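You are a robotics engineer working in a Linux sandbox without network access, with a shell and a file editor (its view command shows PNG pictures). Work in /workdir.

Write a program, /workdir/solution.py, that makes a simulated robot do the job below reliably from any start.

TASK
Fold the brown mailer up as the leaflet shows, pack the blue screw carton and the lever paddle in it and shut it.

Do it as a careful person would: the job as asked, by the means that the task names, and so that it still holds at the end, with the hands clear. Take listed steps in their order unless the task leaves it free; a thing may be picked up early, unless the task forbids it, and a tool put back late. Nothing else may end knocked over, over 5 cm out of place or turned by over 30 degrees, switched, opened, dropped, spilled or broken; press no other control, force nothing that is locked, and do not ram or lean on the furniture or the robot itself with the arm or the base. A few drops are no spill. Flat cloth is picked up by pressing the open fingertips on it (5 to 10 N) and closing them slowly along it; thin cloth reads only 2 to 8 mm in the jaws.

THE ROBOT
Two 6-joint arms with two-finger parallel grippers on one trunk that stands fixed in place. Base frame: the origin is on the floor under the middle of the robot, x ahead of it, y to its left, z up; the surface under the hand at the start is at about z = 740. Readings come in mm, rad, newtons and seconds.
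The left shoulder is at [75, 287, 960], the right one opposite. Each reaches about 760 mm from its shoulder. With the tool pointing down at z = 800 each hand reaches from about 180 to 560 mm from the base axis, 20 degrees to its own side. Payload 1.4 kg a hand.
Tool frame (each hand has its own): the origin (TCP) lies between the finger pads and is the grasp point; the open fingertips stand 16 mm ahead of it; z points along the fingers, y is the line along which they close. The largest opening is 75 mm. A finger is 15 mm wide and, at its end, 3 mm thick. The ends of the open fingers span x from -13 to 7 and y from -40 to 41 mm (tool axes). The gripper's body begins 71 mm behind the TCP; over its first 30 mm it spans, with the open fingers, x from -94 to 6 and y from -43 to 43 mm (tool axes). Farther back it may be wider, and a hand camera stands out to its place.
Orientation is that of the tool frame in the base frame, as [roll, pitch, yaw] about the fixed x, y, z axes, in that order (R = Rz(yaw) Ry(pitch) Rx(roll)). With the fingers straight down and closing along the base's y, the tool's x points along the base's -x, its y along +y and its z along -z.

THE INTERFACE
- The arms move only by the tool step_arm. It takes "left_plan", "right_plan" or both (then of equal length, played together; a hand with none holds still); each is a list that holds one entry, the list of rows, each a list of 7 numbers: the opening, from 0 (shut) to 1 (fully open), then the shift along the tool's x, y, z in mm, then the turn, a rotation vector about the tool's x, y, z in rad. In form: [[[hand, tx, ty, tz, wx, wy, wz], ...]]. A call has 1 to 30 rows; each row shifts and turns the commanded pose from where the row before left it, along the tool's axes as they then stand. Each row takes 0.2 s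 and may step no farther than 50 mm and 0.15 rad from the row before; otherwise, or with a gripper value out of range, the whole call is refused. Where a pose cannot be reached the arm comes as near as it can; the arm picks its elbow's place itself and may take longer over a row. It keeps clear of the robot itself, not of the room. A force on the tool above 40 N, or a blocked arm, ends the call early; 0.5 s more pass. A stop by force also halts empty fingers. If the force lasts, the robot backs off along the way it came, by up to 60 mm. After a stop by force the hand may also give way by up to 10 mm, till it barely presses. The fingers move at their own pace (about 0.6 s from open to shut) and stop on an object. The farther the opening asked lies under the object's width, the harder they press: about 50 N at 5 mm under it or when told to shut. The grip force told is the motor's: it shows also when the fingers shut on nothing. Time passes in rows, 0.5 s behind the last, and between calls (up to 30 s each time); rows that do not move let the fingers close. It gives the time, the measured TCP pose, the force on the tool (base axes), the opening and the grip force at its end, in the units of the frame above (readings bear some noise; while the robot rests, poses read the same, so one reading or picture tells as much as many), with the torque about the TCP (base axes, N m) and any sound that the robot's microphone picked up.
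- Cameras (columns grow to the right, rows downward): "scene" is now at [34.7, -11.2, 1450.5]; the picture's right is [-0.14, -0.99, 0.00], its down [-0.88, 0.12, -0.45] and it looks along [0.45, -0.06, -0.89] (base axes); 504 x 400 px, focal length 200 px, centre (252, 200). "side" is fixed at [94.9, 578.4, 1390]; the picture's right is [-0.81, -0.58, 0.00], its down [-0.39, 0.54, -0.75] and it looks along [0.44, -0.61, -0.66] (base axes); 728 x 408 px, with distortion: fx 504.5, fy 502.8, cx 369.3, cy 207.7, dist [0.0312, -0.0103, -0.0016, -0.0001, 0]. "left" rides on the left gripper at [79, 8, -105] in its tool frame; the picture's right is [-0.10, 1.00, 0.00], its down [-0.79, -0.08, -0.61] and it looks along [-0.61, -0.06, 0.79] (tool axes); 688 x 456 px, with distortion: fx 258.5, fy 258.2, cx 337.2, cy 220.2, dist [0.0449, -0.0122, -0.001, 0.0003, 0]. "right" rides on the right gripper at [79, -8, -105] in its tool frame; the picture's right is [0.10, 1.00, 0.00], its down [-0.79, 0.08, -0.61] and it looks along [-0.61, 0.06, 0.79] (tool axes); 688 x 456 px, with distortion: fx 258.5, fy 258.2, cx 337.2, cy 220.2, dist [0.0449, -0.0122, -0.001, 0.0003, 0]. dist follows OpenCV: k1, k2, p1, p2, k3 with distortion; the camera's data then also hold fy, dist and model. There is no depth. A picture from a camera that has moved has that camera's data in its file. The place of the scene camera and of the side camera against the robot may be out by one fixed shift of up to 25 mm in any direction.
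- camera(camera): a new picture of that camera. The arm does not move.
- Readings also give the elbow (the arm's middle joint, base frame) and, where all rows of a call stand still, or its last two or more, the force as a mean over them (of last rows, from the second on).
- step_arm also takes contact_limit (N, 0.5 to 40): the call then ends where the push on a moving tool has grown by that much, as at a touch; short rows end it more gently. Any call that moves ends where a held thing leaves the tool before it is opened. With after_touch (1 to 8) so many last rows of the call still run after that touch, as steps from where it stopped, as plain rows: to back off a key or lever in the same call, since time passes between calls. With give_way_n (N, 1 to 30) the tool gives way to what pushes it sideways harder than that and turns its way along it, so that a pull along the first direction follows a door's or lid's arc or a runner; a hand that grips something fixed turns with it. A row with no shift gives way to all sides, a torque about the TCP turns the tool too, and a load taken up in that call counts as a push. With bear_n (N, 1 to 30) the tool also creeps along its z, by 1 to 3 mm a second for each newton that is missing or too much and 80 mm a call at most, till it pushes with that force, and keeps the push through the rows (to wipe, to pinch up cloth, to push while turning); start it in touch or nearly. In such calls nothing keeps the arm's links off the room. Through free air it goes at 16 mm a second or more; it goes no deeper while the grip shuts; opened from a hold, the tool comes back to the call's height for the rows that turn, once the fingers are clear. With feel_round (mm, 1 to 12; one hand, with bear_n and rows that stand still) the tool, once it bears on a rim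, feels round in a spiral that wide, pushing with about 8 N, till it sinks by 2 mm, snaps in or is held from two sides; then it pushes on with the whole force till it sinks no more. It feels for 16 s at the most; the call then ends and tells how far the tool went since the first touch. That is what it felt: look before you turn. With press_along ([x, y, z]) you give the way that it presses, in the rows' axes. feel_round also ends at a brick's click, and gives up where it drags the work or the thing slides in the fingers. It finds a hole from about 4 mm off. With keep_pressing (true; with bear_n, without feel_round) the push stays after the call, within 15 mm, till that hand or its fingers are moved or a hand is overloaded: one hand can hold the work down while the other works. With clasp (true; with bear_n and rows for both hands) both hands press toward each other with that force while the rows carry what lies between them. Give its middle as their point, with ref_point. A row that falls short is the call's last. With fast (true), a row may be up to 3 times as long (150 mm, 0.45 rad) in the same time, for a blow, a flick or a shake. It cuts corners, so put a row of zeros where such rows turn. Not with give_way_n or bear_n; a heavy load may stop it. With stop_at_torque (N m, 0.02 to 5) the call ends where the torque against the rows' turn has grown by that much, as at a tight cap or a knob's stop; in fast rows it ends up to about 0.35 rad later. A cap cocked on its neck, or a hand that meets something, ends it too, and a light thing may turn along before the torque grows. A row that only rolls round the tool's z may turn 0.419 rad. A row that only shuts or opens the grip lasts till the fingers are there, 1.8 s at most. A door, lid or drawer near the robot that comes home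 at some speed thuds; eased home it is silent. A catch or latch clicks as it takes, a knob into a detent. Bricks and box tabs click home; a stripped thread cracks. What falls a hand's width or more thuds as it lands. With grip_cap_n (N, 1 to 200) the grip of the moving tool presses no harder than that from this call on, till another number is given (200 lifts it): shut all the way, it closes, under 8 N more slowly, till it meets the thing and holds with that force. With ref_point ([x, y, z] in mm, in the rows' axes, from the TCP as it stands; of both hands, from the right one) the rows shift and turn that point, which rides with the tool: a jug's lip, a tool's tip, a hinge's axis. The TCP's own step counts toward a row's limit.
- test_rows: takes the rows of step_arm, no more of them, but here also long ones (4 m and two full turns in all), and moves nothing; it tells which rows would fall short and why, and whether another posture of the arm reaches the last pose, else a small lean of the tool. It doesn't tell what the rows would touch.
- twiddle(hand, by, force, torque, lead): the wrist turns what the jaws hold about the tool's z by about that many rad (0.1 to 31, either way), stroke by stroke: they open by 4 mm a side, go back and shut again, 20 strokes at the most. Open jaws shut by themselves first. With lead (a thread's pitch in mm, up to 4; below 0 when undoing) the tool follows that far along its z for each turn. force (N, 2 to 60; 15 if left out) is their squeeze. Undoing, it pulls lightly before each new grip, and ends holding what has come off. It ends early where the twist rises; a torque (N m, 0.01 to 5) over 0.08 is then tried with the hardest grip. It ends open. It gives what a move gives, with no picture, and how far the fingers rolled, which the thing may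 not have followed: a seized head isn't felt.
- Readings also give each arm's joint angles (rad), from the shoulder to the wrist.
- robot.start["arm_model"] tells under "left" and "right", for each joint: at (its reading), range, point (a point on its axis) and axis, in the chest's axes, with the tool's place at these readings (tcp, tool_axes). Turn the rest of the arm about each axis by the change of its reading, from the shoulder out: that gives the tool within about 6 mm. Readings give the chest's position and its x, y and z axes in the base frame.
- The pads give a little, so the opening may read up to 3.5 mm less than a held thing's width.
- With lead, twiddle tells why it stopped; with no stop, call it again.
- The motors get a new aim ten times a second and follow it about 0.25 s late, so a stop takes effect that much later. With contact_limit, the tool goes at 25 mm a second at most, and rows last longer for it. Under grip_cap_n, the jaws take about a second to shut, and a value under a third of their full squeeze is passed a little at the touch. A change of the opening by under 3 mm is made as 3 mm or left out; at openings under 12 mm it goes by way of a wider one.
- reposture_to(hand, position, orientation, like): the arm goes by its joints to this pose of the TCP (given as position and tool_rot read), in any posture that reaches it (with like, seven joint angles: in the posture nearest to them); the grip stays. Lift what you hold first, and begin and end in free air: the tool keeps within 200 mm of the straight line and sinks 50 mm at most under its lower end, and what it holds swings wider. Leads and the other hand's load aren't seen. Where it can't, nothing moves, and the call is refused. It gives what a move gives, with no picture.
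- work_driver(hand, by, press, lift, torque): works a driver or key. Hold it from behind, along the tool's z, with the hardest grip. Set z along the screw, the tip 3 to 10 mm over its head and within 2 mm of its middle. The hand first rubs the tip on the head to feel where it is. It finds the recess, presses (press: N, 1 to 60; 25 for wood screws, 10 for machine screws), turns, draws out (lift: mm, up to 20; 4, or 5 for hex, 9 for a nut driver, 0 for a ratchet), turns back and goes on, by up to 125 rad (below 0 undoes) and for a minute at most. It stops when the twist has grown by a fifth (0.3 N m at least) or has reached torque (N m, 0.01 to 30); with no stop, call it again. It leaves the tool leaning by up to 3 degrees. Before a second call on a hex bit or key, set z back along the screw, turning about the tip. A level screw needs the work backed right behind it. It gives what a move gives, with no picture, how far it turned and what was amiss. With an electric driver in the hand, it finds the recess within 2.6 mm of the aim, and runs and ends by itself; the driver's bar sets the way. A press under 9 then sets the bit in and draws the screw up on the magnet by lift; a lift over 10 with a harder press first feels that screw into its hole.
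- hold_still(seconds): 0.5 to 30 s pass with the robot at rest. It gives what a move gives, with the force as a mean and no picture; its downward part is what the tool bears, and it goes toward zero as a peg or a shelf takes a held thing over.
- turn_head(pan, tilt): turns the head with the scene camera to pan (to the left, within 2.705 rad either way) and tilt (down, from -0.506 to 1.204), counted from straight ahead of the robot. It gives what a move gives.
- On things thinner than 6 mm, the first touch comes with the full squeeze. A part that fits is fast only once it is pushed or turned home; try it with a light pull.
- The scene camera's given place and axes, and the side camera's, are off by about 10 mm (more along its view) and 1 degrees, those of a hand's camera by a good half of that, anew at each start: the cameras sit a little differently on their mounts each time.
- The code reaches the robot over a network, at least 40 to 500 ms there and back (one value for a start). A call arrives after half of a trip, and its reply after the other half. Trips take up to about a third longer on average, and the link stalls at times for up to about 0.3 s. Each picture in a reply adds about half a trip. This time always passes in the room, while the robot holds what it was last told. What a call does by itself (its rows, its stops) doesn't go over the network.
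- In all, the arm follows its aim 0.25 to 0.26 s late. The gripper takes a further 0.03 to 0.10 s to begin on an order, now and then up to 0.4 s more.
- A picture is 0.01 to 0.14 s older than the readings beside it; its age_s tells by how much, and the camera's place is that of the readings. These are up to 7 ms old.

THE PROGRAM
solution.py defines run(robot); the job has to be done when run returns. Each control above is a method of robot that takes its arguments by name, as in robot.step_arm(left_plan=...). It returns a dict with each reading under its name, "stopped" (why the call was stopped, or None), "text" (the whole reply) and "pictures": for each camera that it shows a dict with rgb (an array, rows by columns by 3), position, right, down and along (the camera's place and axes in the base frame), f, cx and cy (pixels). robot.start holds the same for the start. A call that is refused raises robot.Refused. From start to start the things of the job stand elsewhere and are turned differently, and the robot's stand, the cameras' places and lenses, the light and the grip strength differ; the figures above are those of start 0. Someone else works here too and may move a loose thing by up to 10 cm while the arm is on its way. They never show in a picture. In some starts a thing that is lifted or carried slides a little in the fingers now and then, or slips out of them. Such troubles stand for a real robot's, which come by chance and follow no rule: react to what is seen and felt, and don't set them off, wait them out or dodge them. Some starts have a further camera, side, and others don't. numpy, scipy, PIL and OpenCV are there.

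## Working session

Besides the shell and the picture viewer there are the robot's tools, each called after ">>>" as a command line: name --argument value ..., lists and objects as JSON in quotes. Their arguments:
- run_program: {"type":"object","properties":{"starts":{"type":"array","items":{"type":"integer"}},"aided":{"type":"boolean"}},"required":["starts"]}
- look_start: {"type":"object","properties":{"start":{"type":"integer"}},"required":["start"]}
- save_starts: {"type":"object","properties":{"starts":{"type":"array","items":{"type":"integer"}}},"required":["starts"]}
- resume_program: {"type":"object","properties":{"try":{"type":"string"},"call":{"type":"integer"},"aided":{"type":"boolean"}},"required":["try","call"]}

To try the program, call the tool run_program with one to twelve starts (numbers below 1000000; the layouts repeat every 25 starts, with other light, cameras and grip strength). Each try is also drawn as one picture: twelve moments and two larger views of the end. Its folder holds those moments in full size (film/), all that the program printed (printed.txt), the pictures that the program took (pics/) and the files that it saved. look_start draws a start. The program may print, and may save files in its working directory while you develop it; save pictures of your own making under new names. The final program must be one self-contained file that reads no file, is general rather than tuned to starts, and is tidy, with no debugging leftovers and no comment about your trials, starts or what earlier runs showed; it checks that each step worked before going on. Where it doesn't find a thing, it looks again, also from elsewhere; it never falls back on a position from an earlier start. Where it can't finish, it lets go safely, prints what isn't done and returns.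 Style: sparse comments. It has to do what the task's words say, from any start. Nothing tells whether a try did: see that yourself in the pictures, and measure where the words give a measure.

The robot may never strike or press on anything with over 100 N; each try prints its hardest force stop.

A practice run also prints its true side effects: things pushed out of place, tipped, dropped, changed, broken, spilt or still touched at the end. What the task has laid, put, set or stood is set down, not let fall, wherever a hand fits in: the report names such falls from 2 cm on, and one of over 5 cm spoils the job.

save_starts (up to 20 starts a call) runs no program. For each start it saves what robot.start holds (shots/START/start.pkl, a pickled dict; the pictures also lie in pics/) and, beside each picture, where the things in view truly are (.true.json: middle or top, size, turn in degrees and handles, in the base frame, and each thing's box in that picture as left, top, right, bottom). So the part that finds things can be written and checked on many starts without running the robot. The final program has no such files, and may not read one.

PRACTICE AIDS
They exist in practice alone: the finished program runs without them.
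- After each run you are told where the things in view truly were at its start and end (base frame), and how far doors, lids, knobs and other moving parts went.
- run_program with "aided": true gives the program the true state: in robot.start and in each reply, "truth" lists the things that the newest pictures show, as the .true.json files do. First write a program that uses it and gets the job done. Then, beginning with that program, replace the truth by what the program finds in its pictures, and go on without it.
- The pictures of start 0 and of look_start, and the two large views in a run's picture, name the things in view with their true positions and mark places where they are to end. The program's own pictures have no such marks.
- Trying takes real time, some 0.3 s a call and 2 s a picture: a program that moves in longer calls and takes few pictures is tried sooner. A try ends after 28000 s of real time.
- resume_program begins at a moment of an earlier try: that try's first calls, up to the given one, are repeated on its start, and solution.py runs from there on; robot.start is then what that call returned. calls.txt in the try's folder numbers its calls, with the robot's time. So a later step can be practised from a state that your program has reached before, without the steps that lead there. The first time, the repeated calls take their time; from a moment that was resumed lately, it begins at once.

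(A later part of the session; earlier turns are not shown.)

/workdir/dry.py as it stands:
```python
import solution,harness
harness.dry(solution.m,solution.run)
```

```bash
cd /workdir; cat dev/p3_job.py; cat dev/harness.py; cat solution.py
```

```text
# ---------------------------------------------------------------- the job

class Job(Rig):
    def __init__(self, robot):
        super().__init__(robot)
        self.views, self.blanks, self.tips = [], [], {}
        self.box = None

    def at(self, x, y, z, heading=0, pitch=0, roll=0):
        """A fingertip pose in the box's frame; heading counts from the direction of the lid."""
        return self.box @ pose([x, y, z], facing(90 + heading, pitch, roll))

    def where(self, arm):
        return apply(inv(self.box), arm.tip()[:3, 3])

    def parked(self, arm):
        return pose([290, arm.side * 420, 950], facing(arm.side * 10))

    def park(self, *arms):
        self.travel({arm: [raised(arm.goal, max(0, 900 - arm.goal[2, 3])), self.parked(arm)] for arm in arms or self.arms})

    def find_blank(self):
        self.park()
        for pan, tilt in ((0, 1.1), (0.25, 1.0), (-0.25, 1.0)):
            self.take(self.robot.turn_head(pan=pan, tilt=tilt))
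            self.scene = self.look()
            blank = search_blank(self.scene)
            if blank is not None:
                self.box = fit_blank([self.scene], blank, outline(), (4, 3, 2))[0]
                return
        raise Failed("the flat mailer is not in sight")

    def viewpoint(self, arm, target, height, swing, lean, sway):
        """A pose from which the hand's camera sees the target above its own fingers."""
        spot = target + height * UP
        for _ in range(4):
            T = arm.leaning(spot, arm.bearing(spot) + arm.side * swing, lean, arm.side * sway)
            camera = T @ pose(-TIP) @ arm.mount
            ray = camera[:3, :3] @ [0, -0.3, 1]
            spot = spot + 0.8 * (target - camera[:3, 3] - ray * (target[2] - camera[2, 3]) / ray[2])
            spot[0] = max(spot[0], 260)
        return T

    def survey(self, stations):
        """Both hands look at the flat blank from several sides; this calibrates them."""
        model, index = outline(), len(self.blanks)
        self.blanks.append(self.box)
        middle = apply(self.box, [0, 50, 0])
        for arm in self.arms:
            pictures = []
            for dx, dy, *station in stations:
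                T = self.viewpoint(arm, middle + [dx, arm.side * dy, 0], *station)
                self.travel({arm: T})
                pictures.append(self.look(arm))
                fit = fit_camera(pictures[-1], inv(self.box) @ pictures[-1].place, model)
                if fit:
                    self.views.append((pictures[-1], *fit, index))
            if arm not in self.tips:
                self.tips[arm] = fingertip_pixels(pictures)
            self.park(arm)
        self.blanks, misfit = calibrate(self.arms, self.views, self.tips, self.blanks)
        self.box = self.blanks[-1]
        note("calibration", np.round(misfit, 1), *(np.round(a.cal, 1) for a in self.arms))
        for arm in self.arms:
            arm.goal = arm.tip()


STATIONS = [(-60, 110, 150, 0, 0, 0), (-40, 60, 110, 50, 5, -20), (0, 30, 130, 95, 10, 10), (0, -40, 70, 30, 25, 15),
            (-70, 0, 100, -20, -10, -10), (-30, 30, 140, -60, 10, 15), (20, 90, 90, -95, 20, -10), (-40, 120, 60, -20, 30, 0),
            (-90, 20, 60, -50, 5, 15)]


def down(force):
    return np.array([0, 0, -float(force), 0, 0, 0])


class Fork:
    """Poses of a hand whose jaws open across a crease: u runs along the flat flap, z out of the card."""

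    def __init__(self, arm, frame, way=None, pitch=0):
        self.frame, self.pitch = frame, pitch
        self.floor = CARD / 2 + 5.5 * abs(np.sin(np.radians(pitch)))
        self.way = way or (1 if wrap(yaw_of(frame) - arm.bearing(frame[:3, 3])) < 0 else -1)
        self.force = arm.strength(self(0, 0, 0, 70), 28)

    def __call__(self, u, z, lean=0, width=0):
        """The inner fingertip at (u, z), or the outer one if width is negative; lean points the fingers outward."""
        a = np.radians(lean)
        spot = [u + width / 2 * np.cos(a), 0, z + width / 2 * np.sin(a)]
        return self.frame @ pose(spot, facing(90 * self.way, self.pitch, -self.way * lean))

    def polar(self, angle, radius, lean=0, width=0, under=0):
        a = np.radians(angle)
        return self(radius * np.cos(a) + under * np.sin(a), radius * np.sin(a) - under * np.cos(a), lean, width)

    def weight(self, T, downward, inward, offset):
        """A push, in shares of the full one, that acts that far toward the inner finger."""
        force = -self.force * (downward * UP + inward * self.frame[:3, 0])
        return np.r_[force, np.cross(T[:3, 1] * self.way * offset, force)]


class Folder(Job):
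    angles = {}

    def hinge(self, name, along=0):
        return self.box @ folded(self.angles)[PANELS[name][0]] @ CREASES[name][0] @ pose([0, along, 0])

    def approach(self, goals, height=70, **options):
        """Travels to well above the poses and comes down to just over them."""
        self.travel({arm: raised(T, height) for arm, T in goals.items()}, **options)
        self.move({arm: raised(T, 7) for arm, T in goals.items()}, step=18, free=False)

    def land(self, goals, force, **options):
        self.follow({arm: [raised(T, z) for z in (4, 1.5, 0, 0)] for arm, T in goals.items()},
                    push={arm: [down(f * force) for f in (0, 0.2, 0.6, 1)] for arm in goals}, **options)

    def rise(self, *arms, height=70):
        self.follow({arm: [raised(arm.tip(), z) for z in (0, 4, 15, 40, height)] for arm in arms})

    def plant(self, arm, fork, u):
        """Stands the open fingers astride a flap with the weight on the inner one, just behind the crease."""
        T = fork(u, fork.floor, -2.3, 75)
        self.move({arm: raised(T, 6)}, step=12, free=False, grips={arm: [1]}, grip_cap_n=200, exact=1.5)
        dbg('hover', arm, fork.frame)
        self.follow({arm: [raised(T, h) for h in (3, 0, 0)]}, push={arm: [fork.weight(T, f, 0, 0) for f in (0.05, 0.25, 0.55)]})
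        dbg('landed', arm, fork.frame)
        for _ in range(2):
            self.follow({arm: [arm.tip()]}, push={arm: fork.weight(T, 1, 0.1, 22)})
            dbg('loaded', arm, fork.frame)
        return Fork(arm, arm.tip() @ inv(T) @ fork.frame @ pose([u, 0, 0]), fork.way, fork.pitch)

    def squeeze(self, arm, fork, width):
        T = fork(0, fork.floor, -2.5, width)
        self.follow({arm: [T]}, push={arm: fork.weight(T, 1, 0.14, 0.3 * width)}, grips={arm: [0]}, grip_cap_n=0.44 * fork.force, rest=3)
        dbg('squeezed', arm, fork.frame)

    def stroke(self, arm, fork, top):
        """Tips a squeezed flap up by rolling the hand over the inner finger, lets go and rolls back."""
        held = arm.opening
        path = [fork(0, fork.floor, a, held) for a in [0, 4, 9, *np.linspace(15, top, 2 + int((top - 15) / 7))]]
        self.follow({arm: path}, push={arm: [fork.weight(T, 1, 0.16, held / 2) for T in path]})
        dbg('stroke', arm, fork.frame, (arm.name,))
        if arm.opening < 8 and held < 60:
            return
        widths = np.r_[np.linspace(arm.opening, 75, 2 + int((75 - arm.opening) / 20))[1:], 75]
        path = [fork(0, fork.floor, top, w) for w in widths] + [fork(0, fork.floor, a, 75) for a in np.linspace(top, -2.3, 2 + int(top / 7))[1:]]
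        self.follow({arm: path}, push={arm: [fork.weight(T, 0.85, 0, 30) for T in path]}, grips={arm: widths / 75}, grip_cap_n=200)
        dbg('back', arm, fork.frame, (arm.name,))

    def pinch_up(self, arm, fork):
        """Goes on shutting the jaws, so that the flap's edge climbs the outer finger till the flap stands."""
        for _ in range(8):
            before = arm.opening
            if before < 7:
                return True
            widths = np.maximum(arm.opening - np.array([4, 8, 12]), CARD)
            path = [fork(0, fork.floor, 0, w) for w in widths]
            self.follow({arm: path}, push={arm: [fork.weight(T, min(1, 0.5 + w / 75), 0.08, w / 2) for T, w in zip(path, widths)]}, rest=0)
            dbg('pinching', arm, fork.frame)
            if arm.opening > before - 2:
                return False

    def carry(self, arm, fork, goal):
        """Slides the mailer to goal by the standing wall in the jaws."""
        grip = inv(self.box) @ fork(-CARD / 2, 4, 0, CARD)
        distance, angle = gap(self.box, goal)
        count = 2 + int(max(distance / 20, angle / 0.09))
        self.follow({arm: [raised(between(self.box, goal, k / count) @ grip, 5) for k in range(count + 1)] + [goal @ grip]}, rest=2)
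        B = arm.tip() @ inv(grip)
        self.box = flat(B[0, 3], B[1, 3], yaw_of(B))
        self.jaws({arm: 0.8}, grip_cap_n=200)
        self.rise(arm, height=100)

    def slant(self, spot, azimuth=0, lean=0, heading=0):
        """A fingertip pose in the box's frame, the fingers leant toward azimuth; both angles count left from the lid's way."""
        toward = about(UP, 90 + azimuth)
        return self.box @ pose(spot, toward @ about([0, -1, 0], lean) @ toward.T @ facing(90 + heading))

    def hold(self, arm, T):
        """Pins the card to the table with the shut fingers."""
        force = arm.strength(T)
        note('hold', force)
        self.approach({arm: T}, grips={arm: [0]}, grip_cap_n=200)
        self.follow({arm: [raised(T, h) for h in (4, 1, 0, 0)]}, push={arm: [down(f) for f in (0, 3, 8, 14)]})
        for _ in range(2):
            self.follow({arm: [arm.tip()]}, push={arm: down(force)})

    def release(self, arm, height=60):
        self.follow({arm: [raised(arm.tip(), z) for z in (0, 6, 16, 35, height)]}, push={arm: [down(f) for f in (8, 0, 0, 0, 0)]})

    def fork(self, arm, frame, top, way=None):
        """The most upright way for this hand to work across a crease, or None."""
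        for pitch in (0, 6, -6, 12, -12, 18, -18, 24, -24, 30, -30, 35):
            fork = Fork(arm, frame, way, pitch)
            poses = [raised(fork(-5, 3, 0, 75), 70), fork(-10, 3, 0, 0), fork(5, 3, top + 4, 75), fork(-10, 3, top + 4, 60)]
            if all(arm.reaches(T) for T in poses):
                return fork

    def lift(self, arm, fork, length, tops):
        u = max(-8, length - 70)
        self.approach({arm: fork(u, fork.floor, -2.3, 75)}, grips={arm: [1]})
        note('lift', fork.pitch, fork.force)
        fork = self.plant(arm, fork, u)
        for top in tops:
            self.squeeze(arm, fork, length - u - 2)
            if DRY[0]: arm.opening = 64
            self.stroke(arm, fork, top)
        return fork

    def sweep(self, arm, crease, stations, orient, stiffness, step=14):
        """Pushes a flap round its crease; a station is (place along the crease, angle, radius)."""
        path, pushes = [], []
        for (a, b) in zip(stations, stations[1:]):
            count = 1 + int(max(abs(b[0] - a[0]), np.radians(abs(b[1] - a[1])) * b[2], abs(b[2] - a[2])) / step)
            for along, angle, radius in np.linspace(a, b, count + 1)[1:]:
                c, s = np.cos(np.radians(angle)), np.sin(np.radians(angle))
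                path.append(pose(apply(crease, [radius * c, along, radius * s]), orient))
                force = stiffness * min(10 + angle, 29 + 0.4 * angle) / radius * (b[1] > a[1])
                pushes.append(crease[:3, :3] @ [-s - 0.3 * c, 0, c - 0.3 * s] * force)
        self.follow({arm: path}, push={arm: pushes})
"""dev only: builds the program from its parts, adds checkpoints, logging and debug pictures"""
import os, sys, pickle, types, glob, time, traceback
import numpy as np
np.set_printoptions(precision=1,suppress=True,linewidth=220)
def load():
    m=types.ModuleType('prog'); sys.modules['prog']=m; m.note=note; m.dbg=dbg; m.DRY=DRY
    for f in sorted(glob.glob('/workdir/dev/p[0-9]_*.py')): exec(compile(open(f).read(),f,'exec'),m.__dict__)
    return m
LOG=[None]
def note(*a):
    s=' '.join(str(round(float(x),1)) if isinstance(x,(float,np.floating)) else str(x) for x in a)
    if LOG[0] is None: print(s)
    else: LOG[0].write(s+'\n'); LOG[0].flush()
class Wrap:
    def __init__(s,robot,n=0): s.r=robot; s.n=n; s.start=robot.start; s.Refused=robot.Refused; s.truth=robot.start.get('truth'); s.last=__import__('collections').defaultdict(int,robot.start); s.T={}
    def __getattr__(s,k):
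        f=getattr(s.r,k)
        def g(**kw):
            t=time.time(); r=f(**kw); s.n+=1; a=s.T.setdefault(k,[0,0,0]); a[0]+=1; a[1]+=time.time()-t; a[2]+=r.get('time_s',s.last.get('time_s',0))-s.last.get('time_s',0); TIMES.update(s.T)
            if r.get('truth'): s.truth=r['truth']; KNOW.update({t['name']:t for t in r['truth']})
            if 'time_s' in r: s.last=r
            for key in r:
                if key not in KNOWN and key!='stops so far' and not key.startswith(('left_','right_')) and 'joints allow' not in key: note('  [',s.n,key,':',r[key],']')
            if r.get('stopped'): note('  [',s.n,'STOPPED',r['stopped'],']')
            return r
        return g
KNOWN={'stopped','text','time_s','chest position','chest axes','head pan, tilt','truth','pictures','taken'}
def short(n): return n.replace('brown mailer ','').replace('right ','R').replace('left ','L').replace(' wall','').replace('front ear','fe').replace('back ear','be').replace('lid wing','wing')
def state(job,tag='',cams=('scene',)):
    """takes pictures (so the truth is fresh) and logs the true angles"""
    if DRY[0]: return {}
    T={t['name']:t for t in job.robot.truth or []} if not cams else {}
    for c in cams:
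        p=job.look({'left':job.left,'right':job.right}.get(c)); SHOTS.append((f'{job.robot.n} {tag}',p.rgb,c))
        for t in job.robot.truth or []: T[t['name']]=t
        KNOW.update({t['name']:t for t in job.robot.truth or []})
        pickle.dump((p,dict(KNOW),job.box,tag),open(f'view_{job.robot.n}.pkl','wb'))
    m=T.get('brown mailer',{})
    note(f'#{job.robot.n}',tag,'| box',m.get('centre'),m.get('yaw'),m.get('tilt'),'|',' '.join(f"{short(n)}={t['now']:.0f}" for n,t in sorted(T.items()) if 'now' in t and abs(t['now'])>1.5))
    return T
SHOTS=[]; KNOW={}; TIMES={}
def sheet():
    import cv2
    if not SHOTS: return
    ims=[]
    for tag,rgb,c in SHOTS:
        rgb=np.asarray(rgb)
        if c=='scene': rgb=rgb[90:290,110:394]
        elif c!='side': rgb=rgb[60:340,130:544]
        im=cv2.resize(rgb,(560,380),interpolation=cv2.INTER_CUBIC); im=(255*(im/255.)**0.8).astype(np.uint8)
        cv2.putText(im,tag,(5,20),0,0.6,(255,255,0),2); ims.append(im)
    for k in range(0,len(ims),12):
        P=ims[k:k+12]; P+=[P[0]*0]*(-len(P)%3)
        cv2.imwrite(f'sheet{k//12}.jpg',np.vstack([np.hstack(P[i:i+3]) for i in range(0,len(P),3)])[:,:,::-1],[1,88])
def mark(job,name):
    w=job.robot; job.robot=None
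    for p in [v[0] for v in job.views]+[getattr(job,'scene',None)]:
        if p is not None and hasattr(p,'cache'): del p.cache
    pickle.dump((job,w.n),open(f'ck_{name}.pkl','wb')); job.robot=w
    note('== checkpoint',name,'call',w.n,'t',w.last.get('time_s'))
def begin(robot,m,ck=None):
    LOG[0]=open('log.txt','w')
    if ck is None: job=m.Job(Wrap(robot))
    else: job,n=pickle.load(open(f'/workdir/runs/{ck[0]}/ck_{ck[1]}.pkl','rb')); job.robot=Wrap(robot,n)
    JOB[0]=job; return job
JOB=[None]
def guard(f):
    def run(robot):
        t=time.time()
        try: f(robot)
        except Exception: note(traceback.format_exc()[-900:])
        finally: sheet(); JOB[0] and mark(JOB[0],'end'); note('real s',time.time()-t,{k:np.round(v) for k,v in TIMES.items()})
    return run
class Dry:
    """offline stand-in: the arms go exactly where they are sent"""
    Refused=Exception; start={}
    def __getattr__(s,k): return lambda **kw:{}
def dry(m,run):
    """runs run(robot) without the robot, to check reach"""
    import harness, io
    import coll
    def send(self,aims,grips=None,**o):
        worst=[]
        for i in range(max(map(len,aims.values()))):
            for arm,q in aims.items():
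                arm.aim=q[min(i,len(q)-1)]
                if grips and arm in grips: arm.grip=grips[arm][min(i,len(grips[arm])-1)]; arm.opening=75*arm.grip
            L,R=self.arms; worst.append(coll.clear(L,L.aim,L.grip,R,R.aim,R.grip))
        w=np.min(worst,0); ROWS[0]+=len(worst)+4
        if w.min()<15: note('  !! clearance arms/platform',w,[f'{f.name}:{f.lineno}' for f in traceback.extract_stack() if 'p3' in f.filename or 'solution' in f.filename])
        for arm,q in aims.items(): arm.q=arm.solve(arm.goal,q[-1])[0]-arm.cal[6:12]/1000
    m.Rig.send=send; m.Rig.take=lambda s,r:r
    DRY[0]=True; os.makedirs('/tmp/dry',exist_ok=True); os.chdir('/tmp/dry'); run(Dry()); print(open('log.txt').read()[-4000:],'robot s',ROWS[0]*0.2)
DRY=[False]; ROWS=[0]; TRACE=[]

def dbg(tag,arm=None,frame=None,cams=()):
    """logs true angles and the arm's tip (and tilt) in a frame"""
    j=JOB[0]; m=sys.modules['prog']
    if DRY[0]: return
    T=state(j,tag,cams)
    if arm is not None:
        F=m.inv(j.box if frame is None else frame); P=F@arm.tip(); G=F@arm.goal
        note('     tip',P[:3,3],'goal',G[:3,3],'rot err',np.degrees(m.turn_of(P[:3,:3]@G[:3,:3].T)),'F',F[:3,:3]@(np.linalg.solve(arm.jacobian(arm.q,m.TIP)[1].T,arm.lag()*m.STIFFNESS*1000))[:3],'open',arm.opening,'grip',j.robot.last[arm.name+'_grip_force'])
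    return T
def cheat(j,cams=('scene',),tag='truth'):
    """box pose and angles from the truth (start 8 gauge)"""
    if DRY[0]: return
    m=sys.modules['prog']; T=state(j,tag,cams); b=T['brown mailer']; old=j.box
    j.box=m.flat(b['centre'][0]-14.8,b['centre'][1]-2.4,b['yaw']-0.3); D=m.inv(j.box)@old
    note('     believed box was off by',D[:2,3],m.yaw_of(D)); return T
import sys; sys.path.insert(0,'/workdir/dev')
from harness import *
m=load(); globals().update({k:v for k,v in m.__dict__.items() if k[0]!='_'})
@guard
def run(robot):
    j=begin(robot,m,('033_start8','pinched')); L,R=j.left,j.right
    j.carry(L,Fork(L,j.hinge('front',-28),pitch=25),flat(370,-80,-5)); cheat(j,('left',),tag='carried')
    j.lift(L,j.fork(L,j.hinge('tuck',-20),38),58.4,(35,38)); j.release(L,50)
    cheat(j,('left',)); mark(j,'tuck')
    j.hold(R,j.slant([200,-30,4],-20,30,-5)); dbg('held',R,None,('right',))
    T=j.slant([20,305,6],180,55,-90); O=T[:3,:3]; B=j.hinge('back'); K=0.6
    j.move({L:[raised(L.goal,0),raised(T,40),T]},step=15,free=False,grips={L:[0]})
    j.move({L:j.slant([20,273,5],180,55,-90)},step=8,free=False); dbg('under',L,B,('left',))
    mark(j,'under')
    S=[(-20,a,r) for a,r in ((1,216),(8,207),(20,199),(32,188),(45,170),(58,145),(68,110),(75,75),(82,54),(100,50),(130,50),(150,50),(168,50))]
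    for a,b in ((0,3),(2,5),(4,7),(6,10),(9,11),(10,13)):
        j.sweep(L,B,S[a:b],O,K); dbg(str(S[b-1][1]),L,B,('scene',))
    j.sweep(L,B,[S[-1],(-20,50,55)],O,K); dbg('rel',L,B,('scene','right'))
```

```bash
cd /workdir; cat dev/p2_see.py; cat dev/plan.py; cat dev/coll.py; cat chk.sh last.sh; cat runs/038_start8/log.txt
```

```text
# ---------------------------------------------------------------- the mailer's panels

def mirrored(half):
    return half + [(-x, y) for x, y in half[::-1]]


def panel_table():
    """For each panel: its parent, a point on its crease, the way it points when flat, its outline."""
    panels = {
        "floor": (None, (0, 0), 0, mirrored([(93.2, -56.5), (93.2, 56.5)])),
        "front": ("floor", (0, -56.5), -90, mirrored([(10, -121.4), (90, -121.4), (90, -56.5)])),
        "back": ("floor", (0, 56.5), 90, mirrored([(90, 56.5), (90, 121.4)])),
        "lid": ("back", (0, 121.4), 90, mirrored([(82.3, 121.4), (82.3, 231.1)])),
        "tuck": ("lid", (0, 231.1), 90, mirrored([(77, 231.1), (77, 270), (71.5, 283.5), (58, 289.5)])),
    }
    ear = [(90, 59.5), (141, 59.5), (141, 104), (120, 117.5), (90, 118.5)]
    wing = [(82.3, 124), (100, 129.5), (110, 137), (125, 153), (138, 170), (138, 204), (82.3, 223)]
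    for s in (1, -1):
        for name, parent, (x, y), shape in (
                ("front ear", "front", (90, -89), [(x, -y) for x, y in ear]), ("back ear", "back", (90, 89), ear),
                ("wing", "lid", (82.3, 187), wing),
                ("outer", "floor", (93.2, 0), [(93.2, -58), (158.4, -58), (158.4, 58), (93.2, 58)]),
                ("rim", ("outer", s), (158.4, 0), [(158.4, -54.4), (165.2, -54.3), (165.2, 54.3), (158.4, 54.4)]),
                ("inner", ("rim", s), (165.2, 0), [(165.2, -54), (227.5, -51), (227.5, 51), (165.2, 54)])):
            panels[name, s] = (parent, (s * x, y), 90 - 90 * s, [(s * x, y) for x, y in shape])
    return panels


PANELS = panel_table()


def crease(name):
    """A crease's frame on the flat blank: x points along the flap, z up, the origin in mid card."""
    _, (x, y), way, _ = PANELS[name]
    return pose([x, y, CARD / 2], about(UP, way))


CREASES = {name: (crease(name), inv(crease(name))) for name in PANELS}


def folded(angles):
    """Where each panel is, in the mailer's frame, for these crease angles."""
    places = {None: np.eye(4)}
    for name, (parent, *_) in PANELS.items():
        c, s = np.cos(np.radians(angles.get(name, 0))), np.sin(np.radians(angles.get(name, 0)))
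        there, back = CREASES[name]
        places[name] = places[parent] @ there @ np.array([[c, 0, -s, 0], [0, 1, 0, 0], [s, 0, c, 0], [0, 0, 0, 1]]) @ back
    del places[None]
    return places


# ---------------------------------------------------------------- the flat blank

# The blank's frame: origin under the middle of its floor, x to its right, y toward the lid.
HALF_WIDTH, HALF_DEPTH, WALL = 93.2, 56.5, 65.0
BLANK = [(0, -121.4), (90, -121.4), (93, -118.5), (120, -117.5), (141, -104), (141, -58), (158, -58), (159, -54.4),
         (227.5, -51), (227.5, 51), (159, 54.4), (158, 58), (141, 58), (141, 104), (120, 117.5), (88, 119), (88, 125),
         (100, 129.5), (110, 137), (125, 153), (138, 170), (138, 204), (82, 223), (77, 231), (77, 270), (71.5, 283.5),
         (58, 289.5), (0, 289.5)]
CUT_EDGES = {
    "front": [[(12, -121.4), (88, -121.4)]],
    "front ear": [[(93, -118.5), (120, -117.5), (141, -104), (141, -64)]],
    "side": [[(144, -58), (157, -58)], [(160, -54.3), (227.5, -51), (227.5, -41)], [(227.5, -17), (227.5, 17)],
             [(227.5, 41), (227.5, 51), (160, 54.3)], [(157, 58), (144, 58)]],
    "back ear": [[(141, 64), (141, 104), (120, 117.5), (105, 118)]],
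    "lid": [[(100, 129.5), (110, 137), (125, 153), (138, 170), (138, 204), (84, 222.5)],
            [(77, 234), (77, 270), (71.5, 283.5), (58, 289.5), (0, 289.5)]],
}


def outline(parts=CUT_EDGES, sides=(1, -1)):
    """Points along the blank's cut edges, with their outward normals."""
    points, normals = [], []
    for line in (np.array(line, float) for part in parts for line in CUT_EDGES[part]):
        for a, b in zip(line, line[1:]):
            count, t = max(1, int(np.linalg.norm(b - a) / 4)), unit(b - a)
            for k in range(count):
                x, y = a + (b - a) * (k + 0.5) / count
                points += [[s * x, y, CARD] for s in sides]
                normals += [[s * t[1], -t[0], 0] for s in sides]
    return np.array(points), np.array(normals)


def find_edges(picture, place, points, normals, reach):
    """Looks across each outline point for the step from card to background."""
    light, red, tone = picture.channels()
    points = points.copy()
    points[((place[:3, 3] - points) * normals).sum(1) > 0, 2] -= CARD / 2
    uv = picture.project(points, place)
    along = picture.project(points + np.cross(UP, normals), place) - uv
    across = unit(np.c_[along[:, 1], -along[:, 0]])
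    across *= np.sign(((picture.project(points + normals, place) - uv) * across).sum(1))[:, None]
    steps = np.arange(-reach - 3, reach + 3.1, 0.5)
    light, red, tone = (picture.sample(c, uv[:, None] + across[:, None] * steps[:, None]) for c in (light, red, tone))
    drop = red[:, 4:-8] - red[:, 8:-4]
    fits = (tone[:, :-12] > -0.22) & (tone[:, 12:] < -0.36) & (light[:, 12:] > 0.72 * light[:, :-12])
    score = np.where(fits, np.nan_to_num(drop), 0)
    rows, best = np.arange(len(uv)), np.clip(score.argmax(1), 1, score.shape[1] - 2)
    a, b, c = (drop[rows, best + k] for k in (-1, 0, 1))
    offset = steps[6:-6][best] + 0.5 * np.clip(0.5 * (a - c) / np.minimum(a - 2 * b + c, -1e-3), -1, 1)
    good = (score[rows, best] > 6) & np.isfinite(offset) & ((points - place[:3, 3]) @ place[:3, 2] > 30)
    return points[good], (uv + across * offset[:, None])[good], across[good]


def edge_errors(picture, place, edges):
    points, uv, across = edges
    return ((picture.project(points, place) - uv) * across).sum(1)


def fit_camera(picture, place, model):
    """The camera's place in the blank's frame, from the outline; None if it does not fit."""
    for reach in (40, 25, 12, 5, 3):
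        edges = find_edges(picture, place, *model, reach)
        if len(edges[0]) < 60:
            return None
        fit = least_squares(lambda x: np.r_[edge_errors(picture, place @ nudge(x), edges), x[:3] / 20, x[3:] / 100],
                            np.zeros(6), loss="cauchy", f_scale=max(0.6, reach / 6), x_scale=[1, 1, 1, 5, 5, 5])
        place = place @ nudge(fit.x)
    if np.median(np.abs(fit.fun)) > 0.6:
        return None
    return place, fit.jac.T @ fit.jac


def fit_blank(pictures, blank, model, reaches=(20, 10, 4)):
    """Slides and turns the blank on the table till its outline fits the pictures."""
    def shifted(x):
        return blank @ pose([x[0], x[1], 0], about(UP, x[2] / 3))

    for reach in reaches:
        found = [(p, find_edges(p, inv(blank) @ p.place, *model, reach)) for p in pictures]
        count = sum(len(edges[0]) for _, edges in found)
        if count < 20:
            return blank, 0
        fit = least_squares(lambda x: np.concatenate([edge_errors(p, inv(shifted(x)) @ p.place, e) for p, e in found] + [x / 20]),
                            np.zeros(3), loss="cauchy", f_scale=max(1, reach / 5))
        blank = shifted(fit.x)
    return blank, int((np.abs(fit.fun) < 2).sum())


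class TopView:
    """A picture laid out on a level plane."""

    def __init__(self, picture, z=TABLE, x=(80, 900), y=(-750, 750), size=4.0):
        self.size, self.origin = size, np.array([x[0], y[0]], float)
        X, Y = np.meshgrid(np.arange(*x, size), np.arange(*y, size), indexing="ij")
        self.xy = np.stack([X, Y], -1)
        uv = picture.project(np.stack([X, Y, np.full(X.shape, z)], -1))
        self.light, self.red, self.tone = (picture.sample(c, uv) for c in picture.channels())
        self.rgb = picture.sample(picture.rgb.astype(np.float32), uv)


def search_blank(picture):
    """The best place and turn for the blank's shape among the brown of the scene picture."""
    view = TopView(picture, x=(-100, 1100), y=(-900, 900), size=6.0)
    brown = np.where(np.isnan(view.tone), 0, np.where(view.tone > -0.25, 1, -1)).astype(np.float32)
    shape = np.array(BLANK + [(-x, y) for x, y in BLANK[::-1]])
    best = (-np.inf, None)
    for yaw in range(0, 360, 4):
        corners = shape @ about(UP, yaw)[:2, :2].T / view.size + 55
        mask = cv2.fillPoly(np.zeros((111, 111), np.uint8), [np.round(corners[:, ::-1] * 16).astype(np.int32)], 1, shift=4)
        ring = cv2.dilate(mask, np.ones((7, 7), np.uint8)) - mask
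        match = cv2.matchTemplate(brown, (mask / mask.sum() - 0.5 * ring / ring.sum()).astype(np.float32), cv2.TM_CCORR)
        i, j = np.unravel_index(match.argmax(), match.shape)
        if match[i, j] > best[0]:
            best = (match[i, j], flat(*view.xy[i + 55, j + 55], yaw))
    return best[1] if best[0] > 0.9 else None


def fingertip_pixels(pictures):
    """Where the two open fingertips are in a hand camera: they stay dark whatever lies behind."""
    bright = np.percentile([cv2.GaussianBlur(p.rgb.max(2).astype(np.float32), (0, 0), 0.6) for p in pictures], 60, axis=0)
    found = []
    for side in (-1, 1):
        u, v = pictures[0].project([5, side * 39.3, 14.8], pictures[0].arm.mount).astype(int)
        window = bright[v - 45:v + 60, u - 45:u + 45]
        level = (np.percentile(window[-25:], 15) + np.median(window[:25])) / 2
        _, labels = cv2.connectedComponents((window < level).astype(np.uint8))
        rows, columns = np.nonzero(labels == np.bincount(labels[-1], labels[-1] > 0).argmax())
        end = rows < rows.min() + 5
        if rows.min() == 0 or end.sum() > 60:
            return None
        found.append([u - 45 + columns[end].mean(), v - 45 + rows[end].mean()])
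    return np.array(found)


def calibrate(arms, views, tips, blanks):
    """Fits both arms' errors and the blank's places to hand pictures of the blank.

    A view is (picture, the camera's place in the blank's frame, its weight, index into blanks).
    """
    size = len(Arm.PRIOR)
    floor = np.diag(np.array([0.6, 0.6, 0.6, 3, 3, 3]) ** 2)
    weights = [np.linalg.cholesky(np.linalg.inv(np.linalg.inv(info) + floor)).T for _, _, info, _ in views]

    def split(x):
        moved = [B @ pose([a, b, 0], about(UP, c / 3)) for B, (a, b, c) in zip(blanks, x[2 * size:].reshape(-1, 3))]
        return {arm: x[i * size:(i + 1) * size] for i, arm in enumerate(arms)}, moved

    def errors(x):
        cals, moved = split(x)
        out = []
        for (picture, place, _, index), weight in zip(views, weights):
            D = inv(moved[index] @ place) @ picture.arm.camera(picture.q, picture.lag, cals[picture.arm])
            out.append(weight @ np.r_[D[:3, 3], 1000 * turn_of(D[:3, :3])])
        for arm, cal in cals.items():
            picture = next(view[0] for view in views if view[0].arm is arm)
            seen = picture.project([[5, -39.3, 14.8], [5, 39.3, 14.8]], arm.mount @ nudge(cal[12:18]))
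            out += [(seen - tips[arm]).ravel() / 0.5, (cal - Arm.PRIOR) / Arm.SPREAD]
        return np.concatenate(out)

    fit = least_squares(errors, np.r_[arms[0].cal, arms[1].cal, np.zeros(3 * len(blanks))], loss="soft_l1", f_scale=2.0, max_nfev=15)
    cals, moved = split(fit.x)
    for arm in arms:
        arm.cal = cals[arm]
    return moved, np.sqrt((fit.fun[:6 * len(views)].reshape(-1, 6) ** 2).mean(1))
"""dev only: offline search for hand poses"""
import sys; sys.path.insert(0,'/workdir/dev')
import numpy as np, pickle, harness, coll
m=harness.load()
job,_=pickle.load(open('/workdir/runs/009_start8/ck_cal.pkl','rb'))
L,R=job.left,job.right
for a in (L,R): a.cal=np.zeros(21)
S=coll.S
HAND=S[S[:,0]==3]
def hand_balls(T,g):
    """T: fingertip pose"""
    out=[]
    for s in (1,-1):
        out.append(m.apply(T,HAND[:,1:4]*[1,s,1]+s*g*37.5*HAND[:,5:6]*[0,1,0]-m.TIP))
    return np.concatenate(out),np.r_[HAND[:,4],HAND[:,4]]
def cloud(angles,only=None,skip=()):
    P=[];N=[]
    for n,T in m.folded(angles).items():
        k=n if isinstance(n,str) else n[0]
        if n in skip or k in skip or (only and k not in only and n not in only): continue
        p=m.apply(T,coll.panel_points(m)[n]); P.append(p); N+=[n]*len(p)
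    from scipy.spatial import cKDTree
    return cKDTree(np.concatenate(P)),N
def clr(b,r,tree,rmin=8):
    k=r>=rmin; d,i=tree[0].query(b[k]); d=d-r[k]-1.5; j=d.argmin(); return d[j],tree[1][i[j]],int(np.nonzero(k)[0][j]%(len(r)//2))
def tilted(azimuth,lean,heading):
    """box frame; fingers point toward azimuth (0=+Y, 90=-X) by lean; heading as for an upright hand"""
    o=m.about(m.UP,90+azimuth)
    return o@m.about([0,-1,0],lean)@o.T@m.facing(90+heading)
def ik(arm,T,q=None):
    q0=arm.solve(m.pose([380,arm.side*120,850],m.facing(0)),arm.zero)[0] if q is None else q
    q,e=arm.solve(T,q0)
    return q,e
def margin(arm,q): return np.degrees(np.minimum(q-arm.range[:,0],arm.range[:,1]-q)).min()
def arm_balls(arm,q,g,box):
    b,r=coll.balls(arm,q,g); return m.apply(m.inv(box),b),r
def platform(arm,q,g):
    p,r=coll.balls(arm,q,g); d=np.stack([p[:,0]-170,np.abs(p[:,2]-850)-35],-1); return (np.linalg.norm(np.maximum(d,0),axis=-1)-r).min()
"""dev only: rough sphere model of the arms"""
import numpy as np
S=np.array([[3,1.5,1.5,11,5,1],[3,-4,3,-4,8,1],[3,-8,5,-22,12,1],[3,-28,5,-25,9,1],[3,-5,12,-50,13,1],[3,-45,10,-48,15,1],[3,-80,12,-52,14,1],
 [3,-10,26,-85,17,0],[3,-78,26,-85,17,0],[3,-44,22,-85,20,0],[3,-44,0,-115,28,0],[3,-44,0,-145,28,0],[3,84,0,-112,15,0],[3,45,0,-114,8,0],[3,15,0,-114,8,0],
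 [2,5,0,-1,34,0],[1,70,3,9,31,0],[1,67,0,-31,31,0],[0,1,19,6,34,0],[0,0,10,-61,24,0],[0,0,0,-131,24,0],[0,0,16,-235,42,0]],float)
LK=S[:,0].astype(int)
def unit(v): return v/np.linalg.norm(v)
def frames(a,q):
    T,ax,pt=a.chain(q); c=T[:3,:3]@[-44,0,-166]+T[:3,3]; x=ax[4]*np.sign(ax[4]@(pt[4]-c))
    def F(o,z,x):
        z=unit(z); x=unit(x-z*(x@z)); M=np.eye(4); M[:3,:3]=np.array([x,np.cross(z,x),z]).T; M[:3,3]=o; return M
    u=np.cross(x,ax[3])
    return np.array([F(pt[3],pt[3]-pt[2],np.cross(ax[3],pt[3]-pt[2])),F(c,u*np.sign(u@(c-pt[3])),x),F(c,T[:3,2],x),T])
def balls(a,q,g):
    F=frames(a,q)[LK]; out=[]
    for s in (1,-1):
        p=S[:,1:4]*[1,s,1]+s*g*37.5*S[:,5:6]*[0,1,0]; out.append(np.einsum('sij,sj->si',F[:,:3,:3],p)+F[:,:3,3])
    return np.concatenate(out),np.r_[S[:,4],S[:,4]]
def clear(L,qL,gL,R,qR,gR):
    (a,r),(b,_)=balls(L,qL,gL),balls(R,qR,gR)
    p=np.r_[a,b]; d=np.stack([p[:,0]-170,np.abs(p[:,2]-850)-35],-1)
    return (np.linalg.norm(a[:,None]-b[None],axis=-1)-r[:,None]-r).min(),(np.linalg.norm(np.maximum(d,0),axis=-1)-np.r_[r,r]).min()
_P={}
def panel_points(m):
    import cv2
    if not _P:
        for n,(_,_,_,poly) in m.PANELS.items():
            poly=np.array(poly,float); pts=[a+(b-a)*t for a,b in zip(poly,np.roll(poly,-1,0)) for t in np.linspace(0,1,2+int(np.linalg.norm(b-a)/5))]
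            lo,hi=poly.min(0),poly.max(0)
            pts+=[(x,y) for x in np.arange(lo[0],hi[0],8) for y in np.arange(lo[1],hi[1],8) if cv2.pointPolygonTest(poly.astype(np.float32),(float(x),float(y)),False)>0]
            _P[n]=np.c_[np.array(pts),np.full(len(pts),1.5)]
    return _P
def to_box(m,arm,q,g,box,angles,rmin=11,skip=()):
    """least clearance of the hand's bigger spheres to the panels: (mm, panel, sphere index)"""
    b,r=balls(arm,q,g); b=m.apply(arm.footing(arm.cal),b); idx=np.nonzero(r>=rmin)[0]; best=(1e9,)
    for n,T in m.folded(angles).items():
        if n in skip or n[0] in skip: continue
        d=np.linalg.norm(m.apply(box@T,panel_points(m)[n])[:,None]-b[idx],axis=-1).min(0)-r[idx]-1.5
        if d.min()<best[0]: best=(round(float(d.min())),n,int(idx[d.argmin()]%len(S)))
    return best
def to_table(arm,q,g):
    b,r=balls(arm,q,g); return round(float((b[:,2]-r)[r>=8].min()-740))
#!/bin/bash
cd /workdir; python dry.py 2>&1 | grep -E '!!|Error|Failed|robot s|solution.py' | cut -c1-220
#!/bin/bash
rm -f /workdir/v/sheet*; d=$(ls -d /workdir/runs/* | tail -1); echo $d; cat $d/log.txt; tail -1 $d/calls.txt; for f in $d/sheet*.jpg; do [ -f $f ] && cp $f /workdir/v/; done; true
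#73 carried | box [393.0, -74.0, 741.0] -5.0 0 | front=62
     believed box was off by [-4.9 -5. ] 0.1
lift 0 28
#76 hover | box [393.0, -74.0, 741.0] -5.0 0 | 
     tip [30.4  0.7  5.4] goal [29.5 -0.   6. ] rot err [ 0.3  0.1 -0.1] F [ 1.9 19.6  4.1] open 75.0 grip 0.0
#77 landed | box [393.0, -74.0, 741.0] -5.0 0 | 
     tip [30.5  0.8 -0.3] goal [29.5 -0.  -0. ] rot err [ 0.1 -0.5 -0.4] F [ -0.2   2.4 -20.3] open 74.9 grip 0.0
#78 loaded | box [393.0, -74.0, 742.0] -5.0 0 | 
     tip [31.4  0.1 -1.3] goal [30.5  0.8 -0.3] rot err [-0.2 -0.3  0. ] F [ -2.5   2.  -30.3] open 74.9 grip 0.0
#79 loaded | box [393.0, -74.0, 742.0] -5.0 0 | 
     tip [31.6  0.5 -2. ] goal [31.4  0.1 -1.3] rot err [ 0.1 -0.1  0. ] F [ -2.8   2.2 -30.4] open 74.9 grip 0.0
#80 squeezed | box [394.0, -73.0, 742.0] -5.0 0 | 
     tip [32.  -0.3  0.4] goal [32.2  0.   0.1] rot err [0.8 0.1 0.2] F [ -5.9  -0.2 -30.1] open 65.0 grip 14.8
#82 stroke | box [394.0, -73.0, 742.0] -5.0 0 | tuck flap=42
     tip [23.2 -0.3 19.4] goal [26.6  0.  20.1] rot err [-0.   1.1  0.6] F [-16.4 -17.7 -30.1] open 61.9 grip 8.1
#84 back | box [394.0, -73.0, 742.0] -5.0 0 | tuck flap=18
     tip [39.7 -0.8  2.2] goal [37.5 -0.  -0. ] rot err [-0.9 -0.6  0. ] F [  1.6   2.5 -21. ] open 74.9 grip 0.1
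#85 squeezed | box [394.0, -72.0, 742.0] -5.0 0 | tuck flap=18
     tip [31.6  0.   0.9] goal [32.2  0.   0.1] rot err [0.2 0.3 0.1] F [ -8.5 -15.1 -30.1] open 61.6 grip 10.1
#87 stroke | box [394.0, -72.0, 742.0] -5.0 0 | tuck flap=64
     tip [21.4 -0.4 19.1] goal [24.3  0.  20.5] rot err [-0.2  0.7  0.5] F [-15.4 -15.5 -29.8] open 55.9 grip 7.7
#89 back | box [394.0, -72.0, 742.0] -5.0 0 | tuck flap=30
     tip [41.4 -0.9  2.3] goal [37.5 -0.  -0. ] rot err [-0.6 -0.9  0.1] F [  2.1   8.3 -20.8] open 74.8 grip 0.2
#91 truth | box [394.0, -72.0, 742.0] -5.0 0 | tuck flap=30
     believed box was off by [-0.8 -2.1] 0.0
== checkpoint tuck call 91 t 160.5
hold 14.9
#97 held | box [394.0, -72.0, 742.0] -5.0 0 | front=62 tuck flap=30
     tip [195.6 -29.5  -0.4] goal [194.8 -29.4  -1. ] rot err [ 0.  -0.1 -0.1] F [ -3.6  -1.1 -17.5] open 0.0 grip 38.6
#100 under | box [394.0, -72.0, 742.0] -5.0 0 | front=62 tuck flap=30
     tip [218.3 -18.9   4.8] goal [216.5 -20.    3.5] rot err [0.4 0.2 0.5] F [-9.4 12.   5.8] open 0.0 grip 38.2
== checkpoint under call 100 t 177.7
#102 20 | box [394.0, -72.0, 742.0] -5.0 0 | back=8 front=62 lid=7 tuck flap=37
     tip [189.1 -20.6  64. ] goal [187.  -20.   68.1] rot err [ 0.2 -0.6  0.1] F [-8.8 19.6  7.1] open 0.0 grip 37.7
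#104 45 | box [391.0, -84.0, 742.0] -2.0 0 | back=30 front=62 lid=14 tuck flap=34
     tip [126.7 -20.3 117.3] goal [120.2 -20.  120.2] rot err [ 0.9 -0.9  0.5] F [-12.1  28.2   1.8] open 0.0 grip 37.3
#106 68 | box [403.0, -156.0, 742.0] 13.0 0 | back=24 front=61 lid=30 tuck flap=30
     tip [ 41.    0.6 114.9] goal [ 41.2 -20.  102. ] rot err [ 6.8  1.3 -0.3] F [ -7.2   3.7 -11. ] open 0.0 grip 38.8
#108 100 | box [403.0, -157.0, 742.0] 14.0 0 | back=27 front=61 lid=34 Rwing=10 tuck flap=30
     tip [ -1.6 -21.6  51.8] goal [ -8.7 -20.   49.2] rot err [ 0.9 -0.3  0.7] F [ -8.9 -10.9  -7.3] open 0.0 grip 38.0
#110 130 | box [405.0, -171.0, 742.0] 17.0 0 | back=30 front=61 lid=36 Rwing=11 tuck flap=30
     tip [-26.6 -20.5  34. ] goal [-32.1 -20.   38.3] rot err [ 1.2 -1.1  0.7] F [-6.5 -5.2 -5.4] open 0.0 grip 38.6
#112 168 | box [406.0, -177.0, 742.0] 19.0 0 | back=29 front=61 lid=32 Rwing=11 tuck flap=30
     tip [-38.6 -24.5   3.5] goal [-48.9 -20.   10.4] rot err [ 0.9 -1.4  1.7] F [ -8.5 -10.   -6.5] open 0.0 grip 38.1
#115 rel | box [406.0, -177.0, 742.0] 19.0 1 | back=16 front=61 lid=20 Rwing=3 Router=-2 tuck flap=30
     tip [ 37.1 -21.   40.3] goal [ 35.4 -20.   42.1] rot err [-0.2 -0.2  0.2] F [ 1.8  1.  -3.3] open 0.0 grip 38.2
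== checkpoint end call 115 t 196.5
real s 129.8 {'step_arm': array([ 30., 113.,  75.]), 'camera': array([16., 17.,  0.])}
```

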